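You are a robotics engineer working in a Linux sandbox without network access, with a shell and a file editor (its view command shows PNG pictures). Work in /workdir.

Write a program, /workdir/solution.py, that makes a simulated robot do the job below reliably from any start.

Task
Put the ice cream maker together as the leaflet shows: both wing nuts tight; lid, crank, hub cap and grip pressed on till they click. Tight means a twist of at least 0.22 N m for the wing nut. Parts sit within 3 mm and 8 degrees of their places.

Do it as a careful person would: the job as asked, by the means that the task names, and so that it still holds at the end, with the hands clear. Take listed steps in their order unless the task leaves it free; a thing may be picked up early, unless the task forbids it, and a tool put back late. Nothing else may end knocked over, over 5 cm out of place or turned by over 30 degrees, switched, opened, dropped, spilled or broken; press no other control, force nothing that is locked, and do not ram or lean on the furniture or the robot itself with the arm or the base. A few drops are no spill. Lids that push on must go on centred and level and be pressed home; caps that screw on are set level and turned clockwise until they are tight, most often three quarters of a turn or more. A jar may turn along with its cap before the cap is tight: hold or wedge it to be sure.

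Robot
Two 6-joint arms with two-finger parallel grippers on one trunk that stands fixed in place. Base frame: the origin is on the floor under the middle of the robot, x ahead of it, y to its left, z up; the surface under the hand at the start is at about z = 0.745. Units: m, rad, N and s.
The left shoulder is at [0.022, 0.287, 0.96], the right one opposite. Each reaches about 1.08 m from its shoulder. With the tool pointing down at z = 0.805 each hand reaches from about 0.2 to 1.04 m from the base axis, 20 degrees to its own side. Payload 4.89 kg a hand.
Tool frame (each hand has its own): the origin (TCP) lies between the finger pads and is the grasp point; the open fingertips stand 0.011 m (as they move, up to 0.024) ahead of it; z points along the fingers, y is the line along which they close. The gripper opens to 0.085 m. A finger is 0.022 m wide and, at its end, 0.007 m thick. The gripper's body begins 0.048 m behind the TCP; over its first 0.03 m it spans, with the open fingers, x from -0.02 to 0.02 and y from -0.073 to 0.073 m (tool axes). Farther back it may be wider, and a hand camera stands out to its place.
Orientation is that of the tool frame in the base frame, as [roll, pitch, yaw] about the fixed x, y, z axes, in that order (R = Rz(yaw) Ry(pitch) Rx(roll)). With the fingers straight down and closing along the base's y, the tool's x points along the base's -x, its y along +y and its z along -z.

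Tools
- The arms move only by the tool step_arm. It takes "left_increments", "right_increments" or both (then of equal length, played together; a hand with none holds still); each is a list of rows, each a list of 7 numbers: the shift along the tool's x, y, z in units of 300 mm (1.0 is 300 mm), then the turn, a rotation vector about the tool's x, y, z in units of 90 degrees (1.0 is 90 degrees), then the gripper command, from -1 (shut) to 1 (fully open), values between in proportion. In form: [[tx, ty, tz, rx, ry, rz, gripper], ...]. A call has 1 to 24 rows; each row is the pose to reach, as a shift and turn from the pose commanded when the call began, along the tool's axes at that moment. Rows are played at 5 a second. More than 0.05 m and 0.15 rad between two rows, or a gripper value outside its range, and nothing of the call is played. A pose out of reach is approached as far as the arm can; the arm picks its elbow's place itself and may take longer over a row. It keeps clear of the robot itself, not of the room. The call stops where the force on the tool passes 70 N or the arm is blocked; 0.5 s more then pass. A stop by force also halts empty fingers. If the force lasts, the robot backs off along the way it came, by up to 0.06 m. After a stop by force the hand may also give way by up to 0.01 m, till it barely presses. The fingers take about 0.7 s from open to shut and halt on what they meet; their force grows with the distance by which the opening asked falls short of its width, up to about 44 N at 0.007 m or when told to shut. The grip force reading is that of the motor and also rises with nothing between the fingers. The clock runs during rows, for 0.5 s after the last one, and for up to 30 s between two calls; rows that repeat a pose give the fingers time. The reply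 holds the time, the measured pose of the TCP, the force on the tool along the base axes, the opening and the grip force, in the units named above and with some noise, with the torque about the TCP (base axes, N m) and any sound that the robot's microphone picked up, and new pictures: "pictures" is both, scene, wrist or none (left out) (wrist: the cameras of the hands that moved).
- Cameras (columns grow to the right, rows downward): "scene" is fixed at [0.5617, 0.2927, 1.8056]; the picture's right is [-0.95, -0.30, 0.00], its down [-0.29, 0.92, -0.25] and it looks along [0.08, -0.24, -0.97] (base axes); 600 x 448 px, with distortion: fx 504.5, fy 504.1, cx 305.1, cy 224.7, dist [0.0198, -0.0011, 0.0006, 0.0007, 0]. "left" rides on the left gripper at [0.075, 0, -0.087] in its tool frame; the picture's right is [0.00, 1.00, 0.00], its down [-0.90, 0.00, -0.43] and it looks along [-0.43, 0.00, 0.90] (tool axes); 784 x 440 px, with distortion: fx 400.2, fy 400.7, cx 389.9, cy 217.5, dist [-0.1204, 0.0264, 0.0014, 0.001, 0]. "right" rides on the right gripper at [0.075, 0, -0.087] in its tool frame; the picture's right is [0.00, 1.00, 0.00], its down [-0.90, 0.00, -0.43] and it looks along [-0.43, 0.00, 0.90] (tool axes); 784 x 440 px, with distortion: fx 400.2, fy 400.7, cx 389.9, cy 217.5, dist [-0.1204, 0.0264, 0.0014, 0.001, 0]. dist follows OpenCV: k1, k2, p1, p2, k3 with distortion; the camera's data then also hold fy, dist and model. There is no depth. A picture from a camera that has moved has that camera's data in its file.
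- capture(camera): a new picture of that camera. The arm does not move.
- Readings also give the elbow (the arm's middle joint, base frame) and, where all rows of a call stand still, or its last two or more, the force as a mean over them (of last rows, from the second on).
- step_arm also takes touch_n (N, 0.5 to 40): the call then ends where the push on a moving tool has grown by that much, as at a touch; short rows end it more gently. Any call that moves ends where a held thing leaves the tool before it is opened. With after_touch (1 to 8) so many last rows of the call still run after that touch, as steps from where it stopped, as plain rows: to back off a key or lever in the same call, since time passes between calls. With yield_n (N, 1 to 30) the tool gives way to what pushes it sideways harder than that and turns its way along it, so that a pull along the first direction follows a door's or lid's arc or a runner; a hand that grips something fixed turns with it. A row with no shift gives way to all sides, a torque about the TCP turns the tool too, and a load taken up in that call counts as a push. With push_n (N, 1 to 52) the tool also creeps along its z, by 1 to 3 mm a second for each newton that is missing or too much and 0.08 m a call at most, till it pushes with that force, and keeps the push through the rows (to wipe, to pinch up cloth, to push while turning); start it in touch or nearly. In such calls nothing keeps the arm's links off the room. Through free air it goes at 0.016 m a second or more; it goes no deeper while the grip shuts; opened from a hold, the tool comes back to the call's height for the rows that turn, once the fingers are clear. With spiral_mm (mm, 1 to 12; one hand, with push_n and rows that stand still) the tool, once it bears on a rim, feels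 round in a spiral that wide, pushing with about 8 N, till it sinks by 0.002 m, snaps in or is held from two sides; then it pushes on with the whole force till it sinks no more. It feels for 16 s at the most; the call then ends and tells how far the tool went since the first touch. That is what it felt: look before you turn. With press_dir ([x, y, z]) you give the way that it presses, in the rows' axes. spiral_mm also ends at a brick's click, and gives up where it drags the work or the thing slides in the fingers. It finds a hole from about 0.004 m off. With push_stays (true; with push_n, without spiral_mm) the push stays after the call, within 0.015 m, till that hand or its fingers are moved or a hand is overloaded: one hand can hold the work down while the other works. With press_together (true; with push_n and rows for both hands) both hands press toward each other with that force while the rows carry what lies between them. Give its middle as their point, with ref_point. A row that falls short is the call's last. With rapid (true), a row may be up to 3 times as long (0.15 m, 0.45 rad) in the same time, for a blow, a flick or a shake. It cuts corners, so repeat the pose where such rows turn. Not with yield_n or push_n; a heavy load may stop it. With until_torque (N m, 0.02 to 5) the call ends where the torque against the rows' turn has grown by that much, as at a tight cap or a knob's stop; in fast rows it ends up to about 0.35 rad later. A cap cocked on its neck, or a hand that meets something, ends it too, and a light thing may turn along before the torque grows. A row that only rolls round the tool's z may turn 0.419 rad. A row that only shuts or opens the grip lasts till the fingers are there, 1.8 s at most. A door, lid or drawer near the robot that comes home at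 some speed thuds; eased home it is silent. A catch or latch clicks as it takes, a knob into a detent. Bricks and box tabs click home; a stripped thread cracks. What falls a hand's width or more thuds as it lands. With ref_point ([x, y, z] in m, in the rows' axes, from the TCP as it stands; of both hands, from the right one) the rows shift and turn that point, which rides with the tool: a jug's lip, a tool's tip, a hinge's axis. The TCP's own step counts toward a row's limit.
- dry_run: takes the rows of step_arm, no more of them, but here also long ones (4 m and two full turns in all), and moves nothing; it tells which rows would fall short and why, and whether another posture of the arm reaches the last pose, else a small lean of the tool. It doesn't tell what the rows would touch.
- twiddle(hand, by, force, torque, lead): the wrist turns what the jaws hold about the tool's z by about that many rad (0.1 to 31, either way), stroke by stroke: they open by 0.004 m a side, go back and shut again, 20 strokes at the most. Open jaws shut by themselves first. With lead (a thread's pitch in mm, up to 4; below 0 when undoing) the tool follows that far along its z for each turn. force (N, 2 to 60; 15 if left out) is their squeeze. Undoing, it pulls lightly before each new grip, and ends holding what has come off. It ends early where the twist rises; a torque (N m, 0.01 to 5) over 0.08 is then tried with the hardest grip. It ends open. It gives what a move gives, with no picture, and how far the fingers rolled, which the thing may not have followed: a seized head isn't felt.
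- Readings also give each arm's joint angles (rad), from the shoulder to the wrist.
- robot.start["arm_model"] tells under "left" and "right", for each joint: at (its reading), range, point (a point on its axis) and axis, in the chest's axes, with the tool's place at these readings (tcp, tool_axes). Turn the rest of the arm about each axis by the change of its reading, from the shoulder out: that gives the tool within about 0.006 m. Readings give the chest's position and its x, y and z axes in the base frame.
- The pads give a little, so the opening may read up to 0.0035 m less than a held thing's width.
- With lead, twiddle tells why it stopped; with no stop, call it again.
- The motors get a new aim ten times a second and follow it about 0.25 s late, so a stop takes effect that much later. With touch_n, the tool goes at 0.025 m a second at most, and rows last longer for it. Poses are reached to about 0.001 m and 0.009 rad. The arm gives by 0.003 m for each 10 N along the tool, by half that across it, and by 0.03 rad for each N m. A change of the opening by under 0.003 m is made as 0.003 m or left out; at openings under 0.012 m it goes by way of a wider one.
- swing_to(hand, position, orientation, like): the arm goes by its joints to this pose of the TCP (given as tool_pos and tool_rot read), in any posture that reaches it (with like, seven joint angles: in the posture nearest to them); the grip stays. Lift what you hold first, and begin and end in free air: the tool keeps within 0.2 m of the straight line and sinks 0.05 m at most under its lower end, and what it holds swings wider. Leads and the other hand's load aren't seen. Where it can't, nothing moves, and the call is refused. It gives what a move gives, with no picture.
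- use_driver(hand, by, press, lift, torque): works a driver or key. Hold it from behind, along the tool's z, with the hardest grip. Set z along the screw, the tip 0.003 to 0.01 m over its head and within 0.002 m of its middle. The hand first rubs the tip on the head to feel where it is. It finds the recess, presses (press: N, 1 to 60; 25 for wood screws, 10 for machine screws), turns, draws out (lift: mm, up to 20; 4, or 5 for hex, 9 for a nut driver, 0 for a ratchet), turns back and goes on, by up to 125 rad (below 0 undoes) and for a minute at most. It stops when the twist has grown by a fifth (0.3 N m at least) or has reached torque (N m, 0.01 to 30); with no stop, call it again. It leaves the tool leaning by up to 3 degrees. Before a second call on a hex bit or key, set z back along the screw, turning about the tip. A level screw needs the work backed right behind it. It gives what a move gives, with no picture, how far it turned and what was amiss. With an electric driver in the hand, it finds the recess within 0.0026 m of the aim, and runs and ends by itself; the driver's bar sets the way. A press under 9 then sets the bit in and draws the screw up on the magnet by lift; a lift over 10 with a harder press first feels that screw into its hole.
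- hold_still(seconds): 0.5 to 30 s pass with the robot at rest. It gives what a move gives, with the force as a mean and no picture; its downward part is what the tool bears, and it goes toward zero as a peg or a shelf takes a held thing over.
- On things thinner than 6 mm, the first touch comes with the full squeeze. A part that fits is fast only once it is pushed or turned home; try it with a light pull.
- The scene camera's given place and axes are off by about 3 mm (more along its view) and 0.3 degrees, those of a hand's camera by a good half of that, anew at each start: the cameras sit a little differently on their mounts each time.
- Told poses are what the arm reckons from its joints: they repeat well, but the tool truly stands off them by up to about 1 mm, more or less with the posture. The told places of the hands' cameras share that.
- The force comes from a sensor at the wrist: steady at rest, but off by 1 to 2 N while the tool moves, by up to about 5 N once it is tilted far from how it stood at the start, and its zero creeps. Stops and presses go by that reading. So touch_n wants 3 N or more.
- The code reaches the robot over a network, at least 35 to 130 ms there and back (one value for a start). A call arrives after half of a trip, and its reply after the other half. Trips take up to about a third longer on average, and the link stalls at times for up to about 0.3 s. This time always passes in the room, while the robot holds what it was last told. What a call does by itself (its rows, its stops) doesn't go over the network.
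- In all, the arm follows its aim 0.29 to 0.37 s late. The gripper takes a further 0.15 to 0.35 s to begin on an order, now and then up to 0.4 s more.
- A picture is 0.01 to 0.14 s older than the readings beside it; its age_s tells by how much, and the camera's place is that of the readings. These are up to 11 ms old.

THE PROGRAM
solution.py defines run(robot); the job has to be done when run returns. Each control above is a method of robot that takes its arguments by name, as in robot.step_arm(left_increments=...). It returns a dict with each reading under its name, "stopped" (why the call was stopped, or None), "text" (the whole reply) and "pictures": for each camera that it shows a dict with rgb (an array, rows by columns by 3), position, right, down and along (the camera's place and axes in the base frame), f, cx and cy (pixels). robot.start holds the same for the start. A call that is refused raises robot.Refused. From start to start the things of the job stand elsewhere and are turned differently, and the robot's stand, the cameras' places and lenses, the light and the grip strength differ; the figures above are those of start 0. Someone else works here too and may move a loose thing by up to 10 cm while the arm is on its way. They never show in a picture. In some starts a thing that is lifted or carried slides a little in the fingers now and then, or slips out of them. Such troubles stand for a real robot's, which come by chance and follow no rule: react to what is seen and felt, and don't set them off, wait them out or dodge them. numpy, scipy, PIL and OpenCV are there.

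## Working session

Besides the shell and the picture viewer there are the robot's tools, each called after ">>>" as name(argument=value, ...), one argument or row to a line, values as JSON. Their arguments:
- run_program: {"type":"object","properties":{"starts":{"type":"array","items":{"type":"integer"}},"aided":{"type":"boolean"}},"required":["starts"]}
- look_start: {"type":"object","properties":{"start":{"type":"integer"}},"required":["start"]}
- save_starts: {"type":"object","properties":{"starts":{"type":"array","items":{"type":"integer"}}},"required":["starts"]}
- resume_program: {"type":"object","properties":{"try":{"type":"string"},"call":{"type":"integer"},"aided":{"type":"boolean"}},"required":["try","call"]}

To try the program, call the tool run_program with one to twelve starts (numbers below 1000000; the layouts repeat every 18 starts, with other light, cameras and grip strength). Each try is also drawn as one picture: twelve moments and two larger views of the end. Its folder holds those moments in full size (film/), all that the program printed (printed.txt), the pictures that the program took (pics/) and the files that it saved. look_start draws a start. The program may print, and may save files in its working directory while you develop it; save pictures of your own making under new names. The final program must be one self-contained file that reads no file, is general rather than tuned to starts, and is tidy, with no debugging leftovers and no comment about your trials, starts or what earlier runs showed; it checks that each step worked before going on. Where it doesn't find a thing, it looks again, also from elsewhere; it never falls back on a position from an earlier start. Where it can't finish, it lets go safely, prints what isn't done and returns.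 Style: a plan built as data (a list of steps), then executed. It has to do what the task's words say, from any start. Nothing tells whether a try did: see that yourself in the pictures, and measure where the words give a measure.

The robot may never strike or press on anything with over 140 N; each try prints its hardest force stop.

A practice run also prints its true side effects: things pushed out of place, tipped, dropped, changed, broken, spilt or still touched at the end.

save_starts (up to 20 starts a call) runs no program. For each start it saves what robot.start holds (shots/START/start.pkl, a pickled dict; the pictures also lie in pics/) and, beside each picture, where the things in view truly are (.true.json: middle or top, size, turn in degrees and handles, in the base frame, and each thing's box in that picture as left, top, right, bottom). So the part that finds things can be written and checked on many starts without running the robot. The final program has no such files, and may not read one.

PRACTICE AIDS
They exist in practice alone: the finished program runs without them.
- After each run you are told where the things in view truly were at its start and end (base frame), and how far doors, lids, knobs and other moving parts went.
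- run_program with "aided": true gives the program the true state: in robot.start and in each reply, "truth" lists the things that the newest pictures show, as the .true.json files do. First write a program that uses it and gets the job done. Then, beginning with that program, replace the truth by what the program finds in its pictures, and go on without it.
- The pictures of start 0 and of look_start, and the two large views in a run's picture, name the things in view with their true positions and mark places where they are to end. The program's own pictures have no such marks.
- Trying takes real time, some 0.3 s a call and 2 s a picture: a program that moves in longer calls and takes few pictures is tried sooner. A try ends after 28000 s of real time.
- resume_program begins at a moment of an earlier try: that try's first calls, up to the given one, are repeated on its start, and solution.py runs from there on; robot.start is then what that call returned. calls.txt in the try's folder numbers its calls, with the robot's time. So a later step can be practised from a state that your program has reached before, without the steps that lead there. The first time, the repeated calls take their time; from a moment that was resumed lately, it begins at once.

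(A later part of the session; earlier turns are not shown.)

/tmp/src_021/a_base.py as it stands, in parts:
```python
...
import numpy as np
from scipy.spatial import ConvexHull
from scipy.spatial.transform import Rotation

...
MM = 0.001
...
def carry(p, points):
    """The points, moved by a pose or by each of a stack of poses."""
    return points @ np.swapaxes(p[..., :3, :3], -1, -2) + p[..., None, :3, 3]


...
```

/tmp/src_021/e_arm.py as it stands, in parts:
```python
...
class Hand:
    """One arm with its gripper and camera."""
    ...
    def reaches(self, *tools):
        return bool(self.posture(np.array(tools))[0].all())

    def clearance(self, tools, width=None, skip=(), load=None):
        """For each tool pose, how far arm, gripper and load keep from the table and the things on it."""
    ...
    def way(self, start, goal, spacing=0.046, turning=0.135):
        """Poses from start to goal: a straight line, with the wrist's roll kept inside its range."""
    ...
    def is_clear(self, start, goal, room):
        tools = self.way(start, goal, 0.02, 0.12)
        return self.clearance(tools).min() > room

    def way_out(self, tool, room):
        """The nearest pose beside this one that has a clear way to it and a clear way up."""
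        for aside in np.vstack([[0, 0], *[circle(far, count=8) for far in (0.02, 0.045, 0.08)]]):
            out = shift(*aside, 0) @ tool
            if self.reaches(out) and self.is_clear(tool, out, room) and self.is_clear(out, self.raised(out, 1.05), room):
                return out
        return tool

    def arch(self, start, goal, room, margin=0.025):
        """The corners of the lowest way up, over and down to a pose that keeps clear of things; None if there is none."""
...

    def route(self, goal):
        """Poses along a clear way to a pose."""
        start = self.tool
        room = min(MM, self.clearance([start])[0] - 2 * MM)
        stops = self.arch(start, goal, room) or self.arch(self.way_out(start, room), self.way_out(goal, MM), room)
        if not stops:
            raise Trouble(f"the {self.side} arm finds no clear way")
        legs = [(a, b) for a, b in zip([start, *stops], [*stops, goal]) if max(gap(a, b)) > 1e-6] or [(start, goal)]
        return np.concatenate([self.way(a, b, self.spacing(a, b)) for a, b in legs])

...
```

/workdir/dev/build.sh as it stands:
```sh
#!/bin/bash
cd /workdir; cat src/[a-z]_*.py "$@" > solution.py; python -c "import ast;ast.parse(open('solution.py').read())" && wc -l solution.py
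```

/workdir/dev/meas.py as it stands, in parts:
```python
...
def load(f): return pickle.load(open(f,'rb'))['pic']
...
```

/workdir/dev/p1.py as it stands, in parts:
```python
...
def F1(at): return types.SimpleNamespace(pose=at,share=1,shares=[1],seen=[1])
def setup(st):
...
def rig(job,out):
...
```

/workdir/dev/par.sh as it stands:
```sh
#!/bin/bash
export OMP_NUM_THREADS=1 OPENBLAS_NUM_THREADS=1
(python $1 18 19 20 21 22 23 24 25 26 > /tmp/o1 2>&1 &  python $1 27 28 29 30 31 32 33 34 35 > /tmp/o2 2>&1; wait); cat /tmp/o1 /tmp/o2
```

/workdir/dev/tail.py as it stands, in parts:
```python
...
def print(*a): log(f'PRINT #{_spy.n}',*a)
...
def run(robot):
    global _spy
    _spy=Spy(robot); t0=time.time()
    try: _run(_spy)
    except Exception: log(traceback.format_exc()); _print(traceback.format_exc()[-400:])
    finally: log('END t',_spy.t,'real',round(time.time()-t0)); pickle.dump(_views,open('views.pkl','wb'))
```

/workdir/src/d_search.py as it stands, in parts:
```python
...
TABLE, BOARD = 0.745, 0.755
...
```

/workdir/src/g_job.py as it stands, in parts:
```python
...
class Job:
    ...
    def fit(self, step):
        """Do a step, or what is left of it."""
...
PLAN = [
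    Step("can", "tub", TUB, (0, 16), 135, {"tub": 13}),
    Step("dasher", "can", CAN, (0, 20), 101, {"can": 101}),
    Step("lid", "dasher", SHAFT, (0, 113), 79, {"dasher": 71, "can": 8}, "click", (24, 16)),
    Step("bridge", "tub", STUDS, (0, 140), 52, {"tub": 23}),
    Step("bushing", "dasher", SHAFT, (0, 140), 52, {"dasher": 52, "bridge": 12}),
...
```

```bash
cd /workdir && python - <<'EOF'
def sub(f,a,b):
    s=open(f).read(); assert s.count(a)==1,(f,a,s.count(a)); open(f,'w').write(s.replace(a,b))
sub('src/e_arm.py','''    def route(self, goal):
''','''    def skim(self, start, goal, room, margin=0.025):
        """Stops on a way that keeps a load as low over the things as is safe; None if there is none."""
        stops = np.concatenate([[start], self.way(start, goal, 0.02, 0.13)])
        heights, low = stops[:, 2, 3], np.ones(len(stops), bool)
        heights[:] = heights.min()
        while low.any() and heights.max() < 1.22:
            low[low] = self.clearance(stops[low]) < margin
            heights[low] += 0.01
        heights[[0, -1]] = np.maximum(heights[[0, -1]], (start[2, 3], goal[2, 3]))
        ridge = np.minimum(np.maximum.accumulate(heights), np.maximum.accumulate(heights[::-1])[::-1])
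        heights[:] = maximum_filter1d(ridge, 3)
        clear = (self.reaches(*stops) and self.clearance(stops).min() > margin / 2
                 and self.is_clear(start, stops[0], room) and self.is_clear(stops[-1], goal, MM))
        return list(stops) if clear else None

    def route(self, goal):
''')
sub('src/e_arm.py','''        stops = self.arch(start, goal, room) or self.arch(self.way_out(start, room), self.way_out(goal, MM), room)
''','''        stops = (self.load and self.skim(start, goal, room) or self.arch(start, goal, room)
                 or self.arch(self.way_out(start, room), self.way_out(goal, MM), room))
''')
sub('src/a_base.py','from scipy.spatial import ConvexHull\n','from scipy.ndimage import maximum_filter1d\nfrom scipy.spatial import ConvexHull\n')
EOF
cat > dev/p5.py <<'EOF'
"""heights along the carries"""
from p1 import *
import lib
lib.refine=lambda shape,at,*a,**k: F1(at)
sk=Hand.skim
def skim(h,a,b,r):
    t0=time.time(); s=sk(h,a,b,r)
    print('  ',h.load.name,f'{time.time()-t0:.1f}s',s and [int((carry(t@h.held_at,h.load.shape.hull)[:,2].min()-BOARD)*1000) for t in s]); return s
Hand.skim=skim
for st in map(int,sys.argv[1:]):
    job=setup(st); out=[]; rig(job,out)
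    for step in PLAN: job.fit(step)
EOF
cd dev && python p5.py 26 32
```

```text
   can 0.2s [35, 35, 35, 35, 35, 35, 35, 35, 35, 35, 35, 55, 145, 175, 185, 185, 185, 185, 185, 185, 185, 175, 154]
   dasher 0.2s [35, 35, 35, 35, 35, 35, 165, 175, 185, 185, 185, 185, 175, 155, 145]
   lid 0.4s [34, 34, 44, 54, 54, 54, 54, 54, 54, 54, 54, 54, 174, 184, 184, 184, 184, 214, 214, 214, 214, 204]
   bridge 0.6s [25, 19, 24, 30, 106, 103, 101, 101, 111, 122, 133, 135, 137, 150, 153, 187, 192, 196, 200, 205, 208]
   bushing 0.5s [35, 35, 35, 35, 35, 55, 105, 155, 165, 165, 175, 175, 185, 205, 215, 215, 215]
   first wing nut 0.2s [35, 35, 45, 45, 45, 45, 45, 65, 95, 115, 155, 175, 185, 185, 185]
   second wing nut 0.7s [36, 36, 36, 36, 76, 106, 126, 166, 186, 186, 186, 186, 186, 196, 206, 216, 216, 216, 206, 186, 186, 186]
   crank 0.1s [37, 39, 31, 33, 36, 30, 36, 32, 30, 30, 31, 34, 38, 34, 41, 39, 39, 37, 35]
   crank 0.6s [35, 35, 35, 35, 35, 35, 75, 105, 135, 155, 175, 185, 186, 186, 186, 186, 196, 206, 206, 206, 207]
   hub cap 0.1s [25, 25, 29, 29, 29, 29, 29, 30, 30, 31, 31, 32, 32, 33, 33, 34, 34, 35, 35, 35, 35, 35]
   hub cap 0.0s [34, 33, 26, 26, 26, 26, 27, 28, 30, 32, 35]
   hub cap 0.7s [34, 34, 34, 34, 34, 104, 135, 145, 165, 185, 205, 215, 225, 225, 226, 226, 216, 206]
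   grip 0.0s [25, 32, 38, 34, 30, 28, 35, 33, 32, 32, 32, 33, 34, 37]
   grip 0.4s [35, 35, 35, 35, 35, 35, 45, 85, 115, 145, 175, 185, 195, 215, 225, 225, 225]
   can 0.3s [34, 34, 34, 34, 34, 94, 104, 104, 104, 104, 154, 174, 184, 184, 184, 184, 184, 184, 184, 174, 154]
   dasher 0.1s [34, 34, 34, 34, 174, 184, 184, 184, 184, 184, 174, 154, 144]
   lid 0.4s [34, 34, 34, 34, 34, 44, 44, 54, 54, 54, 54, 54, 154, 174, 184, 184, 184, 184, 204, 214, 214, 214, 204]
   bridge 0.4s [24, 26, 27, 28, 29, 30, 51, 132, 143, 144, 144, 165, 206, 206, 207, 207, 207]
   bushing 0.4s [34, 34, 34, 34, 54, 74, 94, 154, 164, 164, 174, 174, 204, 214, 214, 214]
   first wing nut 0.2s [35, 55, 65, 85, 105, 135, 165, 175, 185, 185, 185]
   second wing nut 0.2s [31, 30, 28, 27, 36, 46, 95, 114, 124, 124, 125, 106, 98, 30, 32, 35]
   second wing nut 0.0s [34, 35, 32, 33, 35]
   second wing nut 0.8s [35, 35, 65, 125, 165, 185, 185, 185, 185, 185, 195, 215, 215, 215, 215, 205, 185, 185, 185]
   crank 0.1s [34, 36, 38, 31, 36, 32, 30, 30, 31, 33, 38, 34, 41, 39, 47, 35]
   crank 1.1s [45, 64, 73, 72, 71, 70, 120, 139, 169, 179, 179, 180, 191, 192, 193, 194, 194, 195, 195, 195, 195, 206, 206, 207, 207, 207]
   hub cap 0.7s [35, 45, 55, 55, 55, 55, 55, 55, 55, 55, 95, 125, 165, 185, 185, 215, 225, 225, 225, 225, 225, 225, 215]
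   grip 0.0s [35, 34, 31, 28, 35, 32, 29, 27, 35, 33, 33, 33, 33, 35, 27]
   grip 0.4s [35, 35, 35, 45, 85, 105, 135, 155, 185, 185, 195, 225, 225, 225, 225]
```

```bash
cd /workdir && dev/par.sh dev/p1.py > /tmp/p1.txt; cut -c1-420 /tmp/p1.txt
```

```text
0 11s t=558 . . . . . . . rcra(92>12 L50>43 o24 c7) . . . .
1 11s t=537 . . . . . . . . . . .
2 15s t=608 . . . . . . . . rcra(90>12 L40>51 o24 c7) . rcap(89>0 L70>19 o24 c17) . . .
3 12s t=557 . . . . . . . rcra(90>12 L40>51 o24 c6) . . rgri(87>0 L42>47 o24 c8) .
4 15s t=601 . . . . . . lnut(90>0 L30>60 o24 c20) . . . rgri(87>0 L20>67 o24 c9) .
5 9s t=554 . . . . . . . . . . .
6 14s t=587 . . . . . rnut(129>90 L10>29 o24 c36) rnut(90>25 L10>55 o24 c22) . . . . rgri(112>0 L60>52 o24 c9) .
7 22s t=627 . . . . lbus(179>179 L0>0 o24 c61) lbus(179>90 L40>49 o24 c35) lbus(90>0 L40>50 o24 c5) . . rnut(37>0 L22>15 o24 c2) . rcra(90>12 L40>51 o24 c6) . . . .
8 15s t=643 . . . . . . . lcra(95>12 L51>46 o24 c6) . lcap(179>90 L60>29 o24 c38) rcap(90>25 L40>25 o24 c18) . . .
9 16s t=660 . ldas(99>99 L30>30 o24 c66) ldas(99>0 L33>70 o24 c9) . . lbri(19>0 L20>27 o24 c24) . . . . . rcra(93>12 L50>44 o24 c7) . . . rgri(86>0 L33>56 o24 c8) .
10 10s t=530 . . . . . . . . . rgri(88>0 L40>48 o24 c7) .
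11 17s t=630 . . . rbri(13>0 L20>22 o24 c19) . . . lnut(0>0 L10>10 o24 c7) . rcra(90>12 L40>51 o24 c6) . . . .
12 12s t=553 . . . . . . . . . . .
13 12s t=581 . . . . . rnut(43>0 L12>41 o24 c4) . drag[-12.   0.] rnut(90>0 L40>50 o24 c16) . . . . .
14 13s t=595 . . . . . . rnut(128>25 L50>53 o24 c25) rnut(25>0 L10>15 o24 c1) . rcra(90>12 L41>51 o24 c6) . . . .
15 13s t=586 . . . . . . . . rcra(91>12 L50>42 o24 c7) . . rgri(84>0 L33>54 o24 c7) .
16 14s t=624 . . . . lbus(61>0 L13>60 o24 c8) . . . rnut(39>0 L20>19 o24 c3) . rcra(92>12 L50>43 o24 c7) . . . .
17 12s t=556 . . . . . . . . . . . .
```

```bash
cd /workdir && sed -i "s/finally: log('END t',_spy.t,'real',round(time.time()-t0))/finally: log('END t',_spy.t,'real',round(time.time()-t0),'cpu',round(time.process_time()),'MB',__import__('resource').getrusage(0).ru_maxrss\/\/1024)/" dev/tail.py && tail -1 dev/tail.py && dev/build.sh dev/tail.py
```

```text
    finally: log('END t',_spy.t,'real',round(time.time()-t0),'cpu',round(time.process_time()),'MB',__import__('resource').getrusage(0).ru_maxrss//1024); pickle.dump(_views,open('views.pkl','wb'))
2189 solution.py
```

>>> run_program(
  starts=[97,99,106,103,98,94,92],
  aided=true,
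)

```text
start 97: the program ran to its end; ended at 1264 s after 684 calls; force stops 0; side effects: none; picture: runs/022_start97/film.png
truly, at the start (base frame, m): ice cream maker tub middle [0.72, -0.004, 0.826], turned 6.0 degrees; cream can middle [0.821, 0.309, 0.807], turned 70.0 degrees; dasher middle [0.735, 0.208, 0.841], turned -6.0 degrees; freezer bridge middle [0.837, -0.278, 0.769], turned -85.0 degrees; shaft bushing middle [0.622, 0.102, 0.755], turned 100.0 degrees; cream can lid middle [0.629, 0.294, 0.767], turned 45.0 degrees; wing nut middle [0.664, -0.185, 0.765], turned -24.0 degrees; wing nut middle [0.584, -0.272, 0.759], turned 24.0 degrees; freezer crank middle [0.574, -0.162, 0.757], turned -94.0 degrees; hub cap middle [0.778, -0.399, 0.764], turned -142.0 degrees; crank grip middle [0.724, -0.448, 0.758], turned 24.0 degrees; second ice cream maker parts board middle [0.738, -0.287, 0.759], turned -85.0 degrees; first ice cream maker parts board middle [0.704, 0.276, 0.756], turned -96.0 degrees
truly, at the end (base frame, m): ice cream maker tub middle [0.72, -0.005, 0.826], turned 5.0 degrees; cream can middle [0.719, -0.006, 0.813], turned 50.0 degrees; dasher middle [0.72, -0.005, 0.851], turned 7.0 degrees; freezer bridge middle [0.719, -0.006, 0.891], turned 5.0 degrees; shaft bushing middle [0.72, -0.006, 0.895], turned 50.0 degrees; cream can lid middle [0.719, -0.006, 0.87], turned 12.0 degrees; wing nut middle [0.813, 0.003, 0.907], turned 9.0 degrees; wing nut middle [0.626, -0.013, 0.907], turned 7.0 degrees; freezer crank middle [0.751, -0.002, 0.929], turned 5.0 degrees; hub cap middle [0.72, -0.005, 0.938], turned -107.0 degrees; crank grip middle [0.785, 0.001, 0.953], turned -169.0 degrees
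truly, parts that move: brown carton right bottom flap turns from 90 (shut) to 0 (open) degrees: -0 at the start, -0 to -0 on the way, -0 at the end; brown carton back bottom flap turns from 90 (shut) to 0 (open) degrees: 0 at the start, 0 to 0 on the way, 0 at the end

start 99: the program ran to its end; ended at 1394 s after 725 calls; force stops 0; side effects: none; picture: runs/022_start99/film.png
truly, at the start (base frame, m): ice cream maker tub middle [0.74, 0.133, 0.826], turned 169.0 degrees; cream can middle [0.794, 0.467, 0.807], turned 33.0 degrees; dasher middle [1.042, 0.348, 0.764], turned -91.0 degrees; freezer bridge middle [0.926, -0.024, 0.756], turned 91.0 degrees; shaft bushing middle [0.753, 0.343, 0.765], turned 1.0 degrees; cream can lid middle [0.651, 0.496, 0.767], turned -166.0 degrees; wing nut middle [0.722, -0.009, 0.765], turned 3.0 degrees; wing nut middle [0.753, -0.129, 0.765], turned -93.0 degrees; freezer crank middle [0.632, -0.067, 0.763], turned -31.0 degrees; hub cap middle [0.745, -0.22, 0.764], turned 44.0 degrees; crank grip middle [0.854, -0.302, 0.758], turned -83.0 degrees; second ice cream maker parts board middle [0.77, -0.14, 0.759], turned -90.0 degrees; first ice cream maker parts board middle [0.769, 0.409, 0.756], turned -87.0 degrees
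truly, at the end (base frame, m): ice cream maker tub middle [0.739, 0.133, 0.826], turned 167.0 degrees; cream can middle [0.74, 0.132, 0.813], turned 4.0 degrees; freezer bridge middle [0.739, 0.133, 0.891], turned 167.0 degrees; shaft bushing middle [0.74, 0.133, 0.895], turned -21.0 degrees; cream can lid middle [0.74, 0.132, 0.87], turned 163.0 degrees; wing nut middle [0.831, 0.112, 0.907], turned 153.0 degrees; wing nut middle [0.647, 0.154, 0.907], turned -162.0 degrees; freezer crank middle [0.709, 0.139, 0.929], turned 168.0 degrees; hub cap middle [0.74, 0.133, 0.937], turned 56.0 degrees; crank grip middle [0.676, 0.146, 0.953], turned -5.0 degrees; first ice cream maker parts board middle [0.769, 0.409, 0.756], turned -87.0 degrees

start 106: the program ran to its end; ended at 1362 s after 706 calls; force stops 0; side effects: none; picture: runs/022_start106/film.png
truly, at the start (base frame, m): ice cream maker tub middle [0.79, -0.05, 0.826], turned -90.0 degrees; cream can middle [0.759, 0.349, 0.807], turned 12.0 degrees; dasher middle [0.787, 0.129, 0.841], turned -121.0 degrees; freezer bridge middle [0.875, -0.317, 0.769], turned -86.0 degrees; shaft bushing middle [0.929, 0.365, 0.757], turned 61.0 degrees; cream can lid middle [0.634, 0.328, 0.767], turned -116.0 degrees; wing nut middle [0.782, -0.213, 0.765], turned -110.0 degrees; wing nut middle [0.624, -0.325, 0.759], turned -3.0 degrees; freezer crank middle [0.656, -0.208, 0.764], turned -100.0 degrees; hub cap middle [0.816, -0.497, 0.754], turned 131.0 degrees; crank grip middle [0.729, -0.355, 0.768], turned 104.0 degrees; second ice cream maker parts board middle [0.775, -0.325, 0.759], turned -86.0 degrees
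truly, at the end (base frame, m): ice cream maker tub middle [0.787, -0.047, 0.826], turned -91.0 degrees; cream can middle [0.787, -0.047, 0.813], turned -35.0 degrees; dasher middle [0.788, -0.047, 0.851], turned -90.0 degrees; freezer bridge middle [0.788, -0.046, 0.891], turned 88.0 degrees; shaft bushing middle [0.788, -0.047, 0.896], turned -105.0 degrees; cream can lid middle [0.787, -0.047, 0.87], turned -144.0 degrees; wing nut middle [0.785, -0.141, 0.907], turned -179.0 degrees; wing nut middle [0.79, 0.047, 0.907], turned 0.0 degrees; freezer crank middle [0.789, -0.079, 0.929], turned -89.0 degrees; hub cap middle [0.788, -0.047, 0.937], turned 166.0 degrees; crank grip middle [0.789, -0.113, 0.953], turned 39.0 degrees

start 103: the program ran to its end; ended at 1372 s after 721 calls; force stops 0; side effects: none; picture: runs/022_start103/film.png
truly, at the start (base frame, m): ice cream maker tub middle [0.712, -0.012, 0.826], turned 175.0 degrees; cream can middle [0.714, 0.382, 0.807], turned 92.0 degrees; dasher middle [0.765, 0.162, 0.841], turned -178.0 degrees; freezer bridge middle [0.886, -0.302, 0.751], turned -90.0 degrees; shaft bushing middle [0.846, 0.23, 0.755], turned 144.0 degrees; cream can lid middle [0.581, 0.338, 0.767], turned -120.0 degrees; wing nut middle [0.65, -0.145, 0.759], turned -113.0 degrees; wing nut middle [0.561, -0.213, 0.754], turned -128.0 degrees; freezer crank middle [0.64, -0.238, 0.777], turned -90.0 degrees; hub cap middle [0.774, -0.4, 0.764], turned 102.0 degrees; crank grip middle [0.716, -0.338, 0.768], turned 107.0 degrees; first ice cream maker parts board middle [0.691, 0.278, 0.756], turned -84.0 degrees; second ice cream maker parts board middle [0.72, -0.29, 0.759], turned -90.0 degrees
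truly, at the end (base frame, m): ice cream maker tub middle [0.711, -0.011, 0.826], turned 173.0 degrees; cream can middle [0.712, -0.012, 0.813], turned 63.0 degrees; dasher middle [0.712, -0.011, 0.851], turned 172.0 degrees; freezer bridge middle [0.711, -0.011, 0.891], turned -7.0 degrees; shaft bushing middle [0.712, -0.011, 0.895], turned 118.0 degrees; cream can lid middle [0.712, -0.012, 0.87], turned -136.0 degrees; wing nut middle [0.805, -0.023, 0.907], turned -171.0 degrees; wing nut middle [0.618, 0.001, 0.907], turned 8.0 degrees; freezer crank middle [0.68, -0.007, 0.929], turned 172.0 degrees; hub cap middle [0.712, -0.011, 0.937], turned 137.0 degrees; crank grip middle [0.647, -0.003, 0.953], turned -166.0 degrees

start 98: the program ran to its end; ended at 1351 s after 681 calls; force stops 0; side effects: none; picture: runs/022_start98/film.png
truly, at the start (base frame, m): ice cream maker tub middle [0.733, 0.045, 0.826], turned -88.0 degrees; cream can middle [0.75, 0.45, 0.807], turned -81.0 degrees; dasher middle [0.838, 0.276, 0.841], turned 90.0 degrees; freezer bridge middle [0.86, -0.18, 0.764], turned -53.0 degrees; shaft bushing middle [0.63, 0.279, 0.765], turned 3.0 degrees; cream can lid middle [0.594, 0.399, 0.767], turned -22.0 degrees; wing nut middle [0.636, -0.256, 0.765], turned 123.0 degrees; wing nut middle [0.699, -0.239, 0.765], turned 154.0 degrees; freezer crank middle [0.58, -0.156, 0.763], turned -25.0 degrees; hub cap middle [0.548, -0.326, 0.754], turned -93.0 degrees; crank grip middle [0.718, -0.425, 0.758], turned 53.0 degrees; first ice cream maker parts board middle [0.731, 0.374, 0.756], turned -77.0 degrees; second ice cream maker parts board middle [0.72, -0.24, 0.759], turned -90.0 degrees
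truly, at the end (base frame, m): ice cream maker tub middle [0.732, 0.046, 0.826], turned -88.0 degrees; cream can middle [0.732, 0.046, 0.813], turned -115.0 degrees; freezer bridge middle [0.732, 0.046, 0.891], turned 92.0 degrees; shaft bushing middle [0.733, 0.046, 0.895], turned -18.0 degrees; cream can lid middle [0.732, 0.046, 0.87], turned -54.0 degrees; wing nut middle [0.735, -0.048, 0.907], turned -176.0 degrees; wing nut middle [0.729, 0.14, 0.907], turned -164.0 degrees; freezer crank middle [0.733, 0.014, 0.929], turned -88.0 degrees; hub cap middle [0.732, 0.046, 0.937], turned -180.0 degrees; crank grip middle [0.734, -0.02, 0.953], turned 44.0 degrees; first ice cream maker parts board middle [0.731, 0.374, 0.756], turned -77.0 degrees

start 94: the program ran to its end; ended at 631 s after 345 calls; force stops 0; side effects: none; picture: runs/022_start94/film.png
truly, at the start (base frame, m): ice cream maker tub middle [0.773, 0.012, 0.826], turned -93.0 degrees; cream can middle [0.914, 0.266, 0.807], turned 19.0 degrees; dasher middle [0.651, 0.225, 0.841], turned -179.0 degrees; freezer bridge middle [0.87, -0.29, 0.769], turned -90.0 degrees; shaft bushing middle [0.828, 0.227, 0.765], turned -11.0 degrees; cream can lid middle [0.637, 0.43, 0.763], turned -179.0 degrees; wing nut middle [0.631, -0.255, 0.765], turned 60.0 degrees; wing nut middle [0.653, -0.138, 0.754], turned -168.0 degrees; freezer crank middle [0.69, -0.238, 0.777], turned -90.0 degrees; hub cap middle [0.811, -0.458, 0.754], turned -53.0 degrees; crank grip middle [0.818, -0.403, 0.768], turned -176.0 degrees; first ice cream maker parts board middle [0.778, 0.305, 0.756], turned -89.0 degrees; second ice cream maker parts board middle [0.77, -0.29, 0.759], turned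 -90.0 degrees
truly, at the end (base frame, m): 
         ~~~~~~^^^^^^^^^^^^^^^^^^^^^^^^^^^^^^^^^^^^^^^^^^^^^^^^^^^^^^^^^^^^^^^^^
  File "solution.py", line 1380, in strain
    good, roll = hand.posture(tools)[:2]
                 ~~~~~~~~~~~~^^^^^^^
  File "solution.py", line 1034, in posture
    x, z = tools[:, :3, 0], tools[:, :3, 2]
           ~~~~~^^^^^^^^^^
IndexError: too many indices for array: array is 1-dimensional, but 3 were indexed

start 92: the program ran to its end; ended at 912 s after 457 calls; force stops 0; side effects: none; picture: runs/022_start92/film.png
truly, at the start (base frame, m): ice cream maker tub middle [0.767, 0.004, 0.826], turned -111.0 degrees; cream can middle [0.755, 0.349, 0.807], turned 38.0 degrees; dasher middle [0.815, 0.226, 0.841], turned 68.0 degrees; freezer bridge middle [0.845, -0.292, 0.769], turned -92.0 degrees; shaft bushing middle [0.694, 0.202, 0.765], turned -80.0 degrees; cream can lid middle [0.626, 0.359, 0.766], turned -47.0 degrees; wing nut middle [0.73, -0.164, 0.765], turned 167.0 degrees; wing nut middle [0.681, -0.185, 0.765], turned -104.0 degrees; freezer crank middle [0.594, -0.227, 0.762], turned -40.0 degrees; hub cap middle [0.691, -0.435, 0.758], turned -55.0 degrees; crank grip middle [0.662, -0.312, 0.768], turned 79.0 degrees; second ice cream maker parts board middle [0.745, -0.289, 0.759], turned -92.0 degrees; first ice cream maker parts board middle [0.77, 0.29, 0.756], turned -90.0 degrees
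truly, at the end (base frame, m): ice cream maker tub middle [0.767, 0.004, 0.826], turned -111.0 degrees; cream can middle [0.767, 0.005, 0.813], turned 16.0 degrees; dasher middle [0.768, 0.005, 0.851], turned 70.0 degrees; freezer bridge middle [0.768, 0.005, 0.891], turned -111.0 degrees; shaft bushing middle [0.769, 0.005, 0.895], turned -94.0 degrees; cream can lid middle [0.767, 0.005, 0.87], turned -68.0 degrees; wing nut middle [0.778, -0.191, 0.763], turned 116.0 degrees; wing nut middle [0.681, -0.185, 0.765], turned -102.0 degrees; freezer crank middle [0.594, -0.227, 0.762], turned -40.0 degrees; hub cap middle [0.691, -0.435, 0.758], turned -55.0 degrees; crank grip middle [0.662, -0.312, 0.768], turned 79.0 degrees
```

```bash
cd /workdir; for s in 97 99 106 103 98 94 92; do echo "== $s"; grep -E "PRINT|END|Error" runs/022_start$s/log.txt | cut -c1-200; done; tail -32 runs/022_start94/log.txt | cut -c1-200
```

```text
== 97
PRINT #684 The ice cream maker is put together.
END t 1264.1 real 1660 cpu 116 MB 1108
== 99
PRINT #725 The ice cream maker is put together.
END t 1394.1 real 1836 cpu 116 MB 564
== 106
PRINT #706 The ice cream maker is put together.
END t 1361.8 real 1812 cpu 110 MB 509
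== 103
PRINT #117 lid: the fingers didn't close on the lid as they should
PRINT #266 first wing nut: the fingers didn't close on the first wing nut as they should
PRINT #721 The ice cream maker is put together.
END t 1372.0 real 1733 cpu 123 MB 503
== 98
PRINT #538 hub cap: the fingers didn't close on the hub cap as they should
PRINT #681 The ice cream maker is put together.
END t 1351.3 real 1823 cpu 112 MB 651
== 94
PRINT #252 first wing nut: the fingers didn't close on the first wing nut as they should
PRINT #273 first wing nut: the fingers didn't close on the first wing nut as they should
PRINT #305 first wing nut: the fingers didn't close on the first wing nut as they should
PRINT #323 first wing nut: the fingers didn't close on the first wing nut as they should
IndexError: too many indices for array: array is 1-dimensional, but 3 were indexed
END t 631.0 real 751 cpu 95 MB 509
== 92
PRINT #170 bridge: the bridge slipped out of the fingers
PRINT #292 first wing nut: the fingers didn't close on the first wing nut as they should
PRINT #309 first wing nut: the first wing nut slipped out of the fingers
PRINT #357 first wing nut: the first wing nut slipped out of the fingers
PRINT #405 first wing nut: the first wing nut slipped out of the fingers
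PRINT #453 first wing nut: the first wing nut slipped out of the fingers
PRINT #457 Not done: first wing nut, second wing nut, crank, hub cap, grip
END t 912.3 real 1122 cpu 234 MB 498
    hand, hold = self.prepare(step, started)
                 ~~~~~~~~~~~~^^^^^^^^^^^^^^^
  File "solution.py", line 1872, in prepare
    if awkward or not self.stand_up(step):
                      ~~~~~~~~~~~~~^^^^^^
  File "solution.py", line 1838, in stand_up
    hand, hold = self.hold_to_stand(step) or (None, None)
                 ~~~~~~~~~~~~~~~~~~^^^^^^
  File "solution.py", line 1833, in hold_to_stand
    ways = [(hand, best_hold(hand, thing, choices, goals, costs, 0.03, None if last else suits)) for hand in self.hands]
                   ~~~~~~~~~^^^^^^^^^^^^^^^^^^^^^^^^^^^^^^^^^^^^^^^^^^^^^^^^^^^^^^^^^^^^^^^^^^^
  File "solution.py", line 1445, in best_hold
    costs[:, g] += 0 if suits(goals[g]) else 50
                        ~~~~~^^^^^^^^^^
  File "solution.py", line 1824, in suits
    fits = self.hold_to_fit(step, thing.pinches[:1]) if tilt(goal) < 30 else self.hold_to_stand(step, True)
                                                                             ~~~~~~~~~~~~~~~~~~^^^^^^^^^^^^
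  File "solution.py", line 1833, in hold_to_stand
    ways = [(hand, best_hold(hand, thing, choices, goals, costs, 0.03, None if last else suits)) for hand in self.hands]
                   ~~~~~~~~~^^^^^^^^^^^^^^^^^^^^^^^^^^^^^^^^^^^^^^^^^^^^^^^^^^^^^^^^^^^^^^^^^^^
  File "solution.py", line 1420, in best_hold
    taking = strain(hand, np.array([thing.pose @ inv(hold.at) for hold in choices])) + [hold.cost for hold in choices]
             ~~~~~~^^^^^^^^^^^^^^^^^^^^^^^^^^^^^^^^^^^^^^^^^^^^^^^^^^^^^^^^^^^^^^^^^
  File "solution.py", line 1380, in strain
    good, roll = hand.posture(tools)[:2]
                 ~~~~~~~~~~~~^^^^^^^
  File "solution.py", line 1034, in posture
    x, z = tools[:, :3, 0], tools[:, :3, 2]
           ~~~~~^^^^^^^^^^
IndexError: too many indices for array: array is 1-dimensional, but 3 were indexed

END t 631.0 real 751 cpu 95 MB 509
```

```bash
cd /workdir && awk '/STEP first wing nut/{f=1} f' runs/022_start94/log.txt | grep -v "^  File\|^    [a-z~^ ]" | grep -v " tub #\| sight " | cut -c1-230 | head -80
```

```text
STEP first wing nut t=418.8 #234
 polish #241 first wing nut share=0.54 [53.  53.  56.4] seen=[ 96.5 100.  100. ] c=[ 653.2 -138.2  753.4] yaw=12 tilt=88.8 ERR=[ 0.2 -0.2 -0.6] true yaw=-168.0 tilt=90
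 take #241 left first wing nut (0, 0, 14) open=67 cost=16.0 lean 30->59 tilt 89->0 [675. -75. 745.]
   #243 t=439.9 l n=1 p=[ 502.   519.8 1081.5] F=[-0.3, -0.3, 0.1] Mz=-0.01 w=67.2   
   #247 t=451.1 l n=10 p=[ 649.9 -123.4  776.9] F=[-1.0, -1.8, -0.7] Mz=0.1 w=67.2 {'touch_n': 5}  
   #248 t=452.6 l n=4 p=[ 651.2 -128.7  770.8] F=[0.1, -1.5, -1.2] Mz=0.01 w=67.2 {'touch_n': 5}  
   #249 t=454.9 l n=11 p=[ 652.  -130.5  765.4] F=[-0.8, -2.0, -0.6] Mz=0.09 w=67.2 {'touch_n': 3} the force on the tool changed by as much 
   #251 t=458.3 l n=1 p=[ 652.1 -126.9  773. ] F=[-1.3, 2.7, 6.3] Mz=0.07 w=0.0   
   #252 t=460.8 l n=1 p=[ 651.7 -126.4  773.3] F=[-1.1, -0.7, -1.2] Mz=0.09 w=67.7   
PRINT #252 first wing nut: the fingers didn't close on the first wing nut as they should
   #254 t=464.4 l n=1 p=[639.3 -74.5 865.1] F=[0.1, -1.9, -0.8] Mz=0.02 w=85.2   
STEP first wing nut t=466.3 #255
 polish #262 first wing nut share=0.50 [45.2 48.1 57.1] seen=[ 86.5  97.4 100. ] c=[ 640.9 -143.3  753.6] yaw=38 tilt=90.2 ERR=[-0.1 -0.3 -0.4] true yaw=-142.0 tilt=90
 take #262 left first wing nut (0, 0, 14) open=67 cost=16.3 lean 40->50 tilt 90->0 [675. -75. 745.]
   #264 t=486.4 l n=1 p=[ 498.5  519.6 1079.3] F=[-0.1, -0.7, 0.0] Mz=-0.01 w=67.2   
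   #268 t=496.7 l n=10 p=[ 631.2 -130.5  775.8] F=[-1.4, -1.5, -0.7] Mz=0.18 w=67.2 {'touch_n': 5}  
   #269 t=498.2 l n=4 p=[ 633.  -134.1  769.8] F=[-0.7, -1.8, -1.3] Mz=0.15 w=67.2 {'touch_n': 5}  
   #270 t=500.5 l n=11 p=[ 634.9 -135.2  765.4] F=[-0.6, -2.1, -0.2] Mz=0.14 w=67.2 {'touch_n': 3} the force on the tool changed by as much 
   #272 t=503.6 l n=1 p=[ 632.5 -132.5  770.6] F=[-1.9, -0.6, 1.8] Mz=0.19 w=0.0   
   #273 t=505.3 l n=1 p=[ 633.  -132.7  769.3] F=[-1.1, -1.6, -0.9] Mz=0.16 w=67.2   
PRINT #273 first wing nut: the fingers didn't close on the first wing nut as they should
   #275 t=508.1 l n=1 p=[ 618.4 -115.5  796. ] F=[-0.7, -2.2, -1.1] Mz=0.17 w=85.2   
STEP first wing nut t=510.2 #276
 polish #283 first wing nut share=0.49 [46.7 57.1 41.9] seen=[80.1 97.6 97.2] c=[ 634.1 -162.7  756.3] yaw=59 tilt=178.7 ERR=[0.1 0.3 0.3] true yaw=-121.0 tilt=180
 drag #283 first wing nut [ 634.1 -162.7  756.3]
   #284 t=527.5 r n=1 p=[ 551.4 -121.8  818.7] F=[0.0, 0.4, -0.9] Mz=0.0 w=0.0   
   #286 t=532.5 r n=5 p=[ 630.9 -165.5  797. ] F=[-0.1, 0.0, -0.5] Mz=0.01 w=0.0 {'touch_n': 4}  
   #287 t=534.8 r n=9 p=[ 631.  -165.4  789.2] F=[-0.6, 0.3, 0.1] Mz=0.01 w=0.0 {'touch_n': 3} the force on the tool changed by as muc 
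   #288 t=538.7 r n=16 p=[ 631.5 -126.3  788.2] F=[0.3, -3.2, 4.2] Mz=-0.02 w=0.0 {'push_n': 4}  
   #290 t=542.0 r n=1 p=[ 631.3 -125.7  820.6] F=[-0.3, 0.3, -1.6] Mz=0.0 w=85.2   
 dragged #290 first wing nut [ 634.1 -122.7  756.3]
 polish #296 first wing nut share=0.50 [50.5 50.4 47.9] seen=[100. 100. 100.] c=[ 636.1 -126.8  754.7] yaw=-122 tilt=178.9 ERR=[ 0.1 -0.8 -0.3] true yaw=-122.0 tilt=180
 take #296 right first wing nut (0, 0, 16) open=28 cost=64.6 lean 0->0 tilt 179->179 [ 774.8 -200.   775.1]
   #297 t=553.2 r n=1 p=[605.1 -32.9 819.9] F=[0.2, -0.2, -0.6] Mz=0.01 w=27.5   
   #300 t=557.9 r n=10 p=[ 637.  -126.6  779. ] F=[0.0, 0.0, -0.4] Mz=0.01 w=27.5 {'touch_n': 5}  
   #301 t=559.4 r n=4 p=[ 635.4 -127.   770.7] F=[-0.2, 0.2, -1.0] Mz=0.0 w=27.5 {'touch_n': 5}  
   #302 t=561.3 r n=6 p=[ 635.2 -126.9  768. ] F=[-0.4, 0.0, -0.5] Mz=0.0 w=28.1 {'touch_n': 3} the force on the tool changed by as muc 
   #304 t=563.8 r n=1 p=[ 635.4 -127.1  768.5] F=[-0.4, 0.0, -0.7] Mz=0.01 w=18.0   
   #305 t=564.9 r n=1 p=[ 635.4 -127.1  768.5] F=[-0.2, -0.1, -0.8] Mz=0.01 w=28.4   
PRINT #305 first wing nut: the fingers didn't close on the first wing nut as they should
   #307 t=568.1 r n=1 p=[ 635.5 -126.9  803.8] F=[-0.5, 0.0, -1.7] Mz=0.0 w=85.2   
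STEP first wing nut t=570.2 #308
 polish #314 first wing nut share=0.56 [60.2 52.4 56.6] seen=[100. 100. 100.] c=[ 635.6 -126.5  754.4] yaw=-122 tilt=179.7 ERR=[-0.4 -0.5 -0.6] true yaw=-122.0 tilt=180
 take #314 right first wing nut (0, 0, 16) open=28 cost=40.1 lean 30->60 tilt 180->90 [681.3 -82.6 766.5]
   #315 t=583.8 r n=1 p=[ 692.4 -203.5  820. ] F=[-0.1, 0.8, -0.9] Mz=0.01 w=28.4   
   #318 t=589.4 r n=10 p=[ 631.7 -133.1  779.5] F=[-0.2, -0.5, -1.3] Mz=-0.01 w=28.4 {'touch_n': 5}  
   #319 t=590.9 r n=4 p=[ 632.7 -130.   772.8] F=[0.1, -0.4, -1.4] Mz=0.01 w=28.4 {'touch_n': 5}  
   #320 t=592.6 r n=6 p=[ 633.1 -129.4  770.2] F=[0.1, -0.3, -1.2] Mz=0.01 w=28.4 {'touch_n': 3} the force on the tool changed by as muc 
   #322 t=595.0 r n=1 p=[ 633.1 -129.5  770.8] F=[0.2, -0.3, -1.3] Mz=0.0 w=17.7   
   #323 t=596.2 r n=1 p=[ 633.1 -129.5  770.8] F=[0.0, -0.3, -1.6] Mz=-0.01 w=28.4   
PRINT #323 first wing nut: the fingers didn't close on the first wing nut as they should
   #325 t=599.4 r n=1 p=[ 623.7 -144.5  800.7] F=[0.3, -0.1, -2.3] Mz=0.0 w=85.2   
STEP first wing nut t=601.5 #326
 polish #332 first wing nut share=0.56 [56.6 54.8 56.5] seen=[100. 100. 100.] c=[ 635.1 -126.4  754.4] yaw=-122 tilt=179.5 ERR=[-0.9 -0.4 -0.6] true yaw=-122.0 tilt=180
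 drag #332 first wing nut [ 635.1 -126.4  754.4]
   #333 t=612.6 r n=1 p=[607.4 -35.7 819.7] F=[-0.1, -0.3, -1.8] Mz=0.0 w=0.0   
   #335 t=616.5 r n=5 p=[ 639.3 -126.3  796.3] F=[0.0, 0.2, -0.6] Mz=0.02 w=0.0 {'touch_n': 4}  
   #336 t=618.5 r n=9 p=[ 639.5 -126.1  788.2] F=[-0.4, 0.0, -0.1] Mz=0.03 w=0.0 {'touch_n': 3} the force on the tool changed by as muc 
   #337 t=622.4 r n=16 p=[620.3 -92.1 788.3] F=[0.9, -2.1, 3.9] Mz=0.0 w=0.0 {'push_n': 4}  
   #339 t=625.8 r n=1 p=[619.  -91.3 820.8] F=[-0.2, 0.6, -1.2] Mz=0.0 w=85.2   
 dragged #339 first wing nut [615.1 -91.7 754.4]
 polish #345 first wing nut share=0.51 [48.7 47.  58.4] seen=[100. 100. 100.] c=[616.9 -93.6 754.5] yaw=-122 tilt=179.9 ERR=[-19.1  32.4  -0.5] true yaw=-122.0 tilt=180
Traceback (most recent call last):
IndexError: too many indices for array: array is 1-dimensional, but 3 were indexed

END t 631.0 real 751 cpu 95 MB 509
```

```bash
cd /workdir && awk '/STEP first wing nut/{f=1} f' runs/022_start92/log.txt | grep -v " tub #\| sight " | cut -c1-230 | head -64
```

```text
STEP first wing nut t=537.2 #278
 polish #285 first wing nut share=0.44 [36.8 46.3 49.4] seen=[100. 100. 100.] c=[ 730.3 -162.6  764.7] yaw=-13 tilt=0.0 ERR=[ 0.3  1.4 -0.3] true yaw=167.0 tilt=0
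 take #285 right first wing nut (0, 0, 16) open=28 cost=1.9 lean 20->20 tilt 0->0 [ 750. -200.  755.]
   #286 t=557.4 r n=1 p=[ 825.1 -163.8  821.2] F=[-0.8, -0.4, 0.6] Mz=-0.01 w=28.3   
   #289 t=565.3 r n=10 p=[ 735.6 -163.8  801.7] F=[-0.9, 0.6, 0.6] Mz=0.02 w=28.3 {'touch_n': 5}  
   #290 t=566.9 r n=4 p=[ 732.3 -163.1  794.7] F=[-1.0, 1.0, 0.2] Mz=0.04 w=28.3 {'touch_n': 5}  
   #291 t=568.5 r n=1 p=[ 732.3 -163.   794.4] F=[-1.2, 1.0, 0.3] Mz=0.03 w=0.0  the held thing left the tool; the comma 
   #292 t=569.9 r n=1 p=[ 732.3 -163.   794.4] F=[-1.0, 0.5, -0.1] Mz=0.02 w=27.9   
PRINT #292 first wing nut: the fingers didn't close on the first wing nut as they should
   #294 t=573.6 r n=1 p=[ 743.9 -165.2  827.4] F=[-1.2, 0.6, -0.8] Mz=0.0 w=85.2   
STEP first wing nut t=575.8 #295
 polish #301 first wing nut share=0.47 [46.3 46.5 47.9] seen=[100. 100. 100.] c=[ 730.7 -163.1  764.9] yaw=-18 tilt=0.0 ERR=[-0.3  0.9 -0.1] true yaw=162.0 tilt=0
 take #301 right first wing nut (0, 0, 14) open=59 cost=1.8 lean 10->10 tilt 0->0 [ 750. -200.  755.]
   #302 t=590.1 r n=1 p=[ 824.9 -163.6  821.6] F=[-0.9, -0.2, 0.4] Mz=0.0 w=59.2   
   #305 t=594.7 r n=10 p=[ 729.2 -167.7  795.3] F=[0.0, 0.2, 1.0] Mz=-0.02 w=59.2 {'touch_n': 5}  
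   #306 t=596.3 r n=4 p=[ 730.2 -165.7  788.1] F=[-0.5, 0.2, 1.0] Mz=-0.03 w=59.2 {'touch_n': 5}  
   #307 t=598.6 r n=1 p=[ 730.3 -166.1  788.1] F=[-0.4, -0.3, 0.8] Mz=-0.02 w=43.2   
 took #307 share=0.54 [54.4] seen=[100.] w=43.2
   #309 t=604.0 r n=13 p=[ 747.9 -199.9  813.3] F=[0.1, -0.4, 1.3] Mz=0.01 w=32.0  the held thing left the tool; the comm 
PRINT #309 first wing nut: the first wing nut slipped out of the fingers
   #311 t=607.6 r n=1 p=[ 741.3 -199.4  847.8] F=[0.1, 0.0, 0.4] Mz=-0.01 w=85.2   
STEP first wing nut t=609.6 #312
survey #338 t=641.4 tub:1 crank:1 cap:1 grip:1 nut:0 nut:0 tub=[767.4   4.7 826. ] yaw=-111 true=[-111.0] boards=[[75.0, -29.0], [77.0, 29.0]]
 polish #344 first wing nut share=0.57 [59.1 57.3 55.3] seen=[100. 100. 100.] c=[ 749.8 -199.4  764.9] yaw=-89 tilt=0.0 ERR=[-0.2  0.6 -0.1] true yaw=91.0 tilt=0
 take #350 right first wing nut (0, 0, 16) open=28 cost=0.3 lean 0->0 tilt 0->0 [734.3 -83.3 896.5]
   #351 t=692.5 r n=1 p=[712.3   2.2 958.8] F=[0.1, -0.3, 0.9] Mz=-0.01 w=27.6   
   #354 t=700.1 r n=10 p=[ 749.5 -199.3  800.2] F=[-0.5, -0.2, 0.6] Mz=0.0 w=27.6 {'touch_n': 5}  
   #355 t=701.7 r n=4 p=[ 750.1 -199.5  791.3] F=[-0.5, 0.0, 1.2] Mz=0.0 w=27.6 {'touch_n': 5}  
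   #356 t=703.6 r n=1 p=[ 750.  -199.5  791.3] F=[-0.7, -0.1, 0.9] Mz=0.0 w=4.0   
 took #356 share=0.58 [58.2] seen=[100.] w=4.0
   #357 t=705.2 r n=5 p=[ 749.7 -199.6  826.7] F=[-0.8, -0.4, -0.1] Mz=-0.02 w=0.0  the held thing left the tool; the comma 
PRINT #357 first wing nut: the first wing nut slipped out of the fingers
   #359 t=708.6 r n=1 p=[ 749.5 -199.5  861.9] F=[-0.5, 0.0, 0.4] Mz=-0.01 w=85.2   
STEP first wing nut t=710.6 #360
survey #386 t=742.3 tub:1 crank:1 cap:1 grip:1 nut:1 nut:1 tub=[767.2   4.8 825.9] yaw=-111 true=[-111.0] boards=[[75.0, -29.0], [77.0, 29.0]]
 polish #392 first wing nut share=0.52 [48.3 54.5 52.5] seen=[ 97.1  96.  100. ] c=[ 680.8 -184.4  765.1] yaw=-104 tilt=0.0 ERR=[-0.2  0.6  0.1] true yaw=-104.0 tilt=0
 take #398 right first wing nut (0, 0, 16) open=28 cost=0.2 lean 0->0 tilt 0->0 [734.1 -83.2 896.4]
   #399 t=791.8 r n=1 p=[712.7   2.9 959.2] F=[-0.2, -0.6, 1.1] Mz=0.0 w=28.3   
   #402 t=798.9 r n=10 p=[ 680.4 -184.2  800.5] F=[-0.7, 0.1, 0.9] Mz=0.0 w=28.3 {'touch_n': 5}  
   #403 t=800.5 r n=4 p=[ 680.2 -184.2  791.6] F=[-0.2, -0.2, 1.2] Mz=0.01 w=28.3 {'touch_n': 5}  
   #404 t=802.1 r n=1 p=[ 680.  -184.1  791.7] F=[-0.4, 0.3, 1.4] Mz=0.0 w=4.0   
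 took #404 share=0.63 [63.1] seen=[100.] w=4.0
   #405 t=803.7 r n=5 p=[ 680.6 -184.6  826.7] F=[-0.7, -0.3, 0.1] Mz=-0.03 w=0.0  the held thing left the tool; the comma 
PRINT #405 first wing nut: the first wing nut slipped out of the fingers
   #407 t=807.4 r n=1 p=[ 680.1 -184.6  861.1] F=[-0.7, 0.2, 0.4] Mz=-0.01 w=85.2   
STEP first wing nut t=809.4 #408
survey #434 t=841.6 tub:1 crank:1 cap:1 grip:1 nut:1 nut:1 tub=[767.3   5.  826. ] yaw=-111 true=[-111.0] boards=[[75.0, -29.0], [77.0, 29.0]]
 polish #440 first wing nut share=0.51 [47.5 51.5 54.4] seen=[ 96.  96. 100.] c=[ 680.5 -184.9  765. ] yaw=-103 tilt=0.0 ERR=[0.5 0.1 0. ] true yaw=-103.0 tilt=0
 take #446 right first wing nut (0, 0, 16) open=28 cost=0.3 lean 0->0 tilt 0->0 [734.3 -83.  896.5]
   #447 t=891.8 r n=1 p=[712.    2.1 959.3] F=[0.2, -0.2, 0.6] Mz=0.0 w=28.3   
   #450 t=899.0 r n=10 p=[ 680.4 -184.9  799.9] F=[-0.1, 0.3, 0.9] Mz=-0.01 w=28.3 {'touch_n': 5}  
   #451 t=900.6 r n=4 p=[ 680.2 -184.7  791.7] F=[-0.1, 0.2, 1.2] Mz=-0.01 w=28.3 {'touch_n': 5}  
   #452 t=902.2 r n=1 p=[ 680.2 -184.7  791.6] F=[-0.1, -0.2, 1.2] Mz=-0.01 w=4.0   
 took #452 share=0.62 [62.5] seen=[100.] w=4.0
   #453 t=903.6 r n=5 p=[ 680.2 -184.6  826.6] F=[0.4, 0.0, 0.5] Mz=-0.03 w=0.0  the held thing left the tool; the comma 
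PRINT #453 first wing nut: the first wing nut slipped out of the fingers
   #455 t=907.2 r n=1 p=[ 680.4 -184.7  861.7] F=[-0.1, 0.3, 0.5] Mz=-0.03 w=85.2   
PRINT #457 Not done: first wing nut, second wing nut, crank, hub cap, grip
END t 912.3 real 1122 cpu 234 MB 498
```

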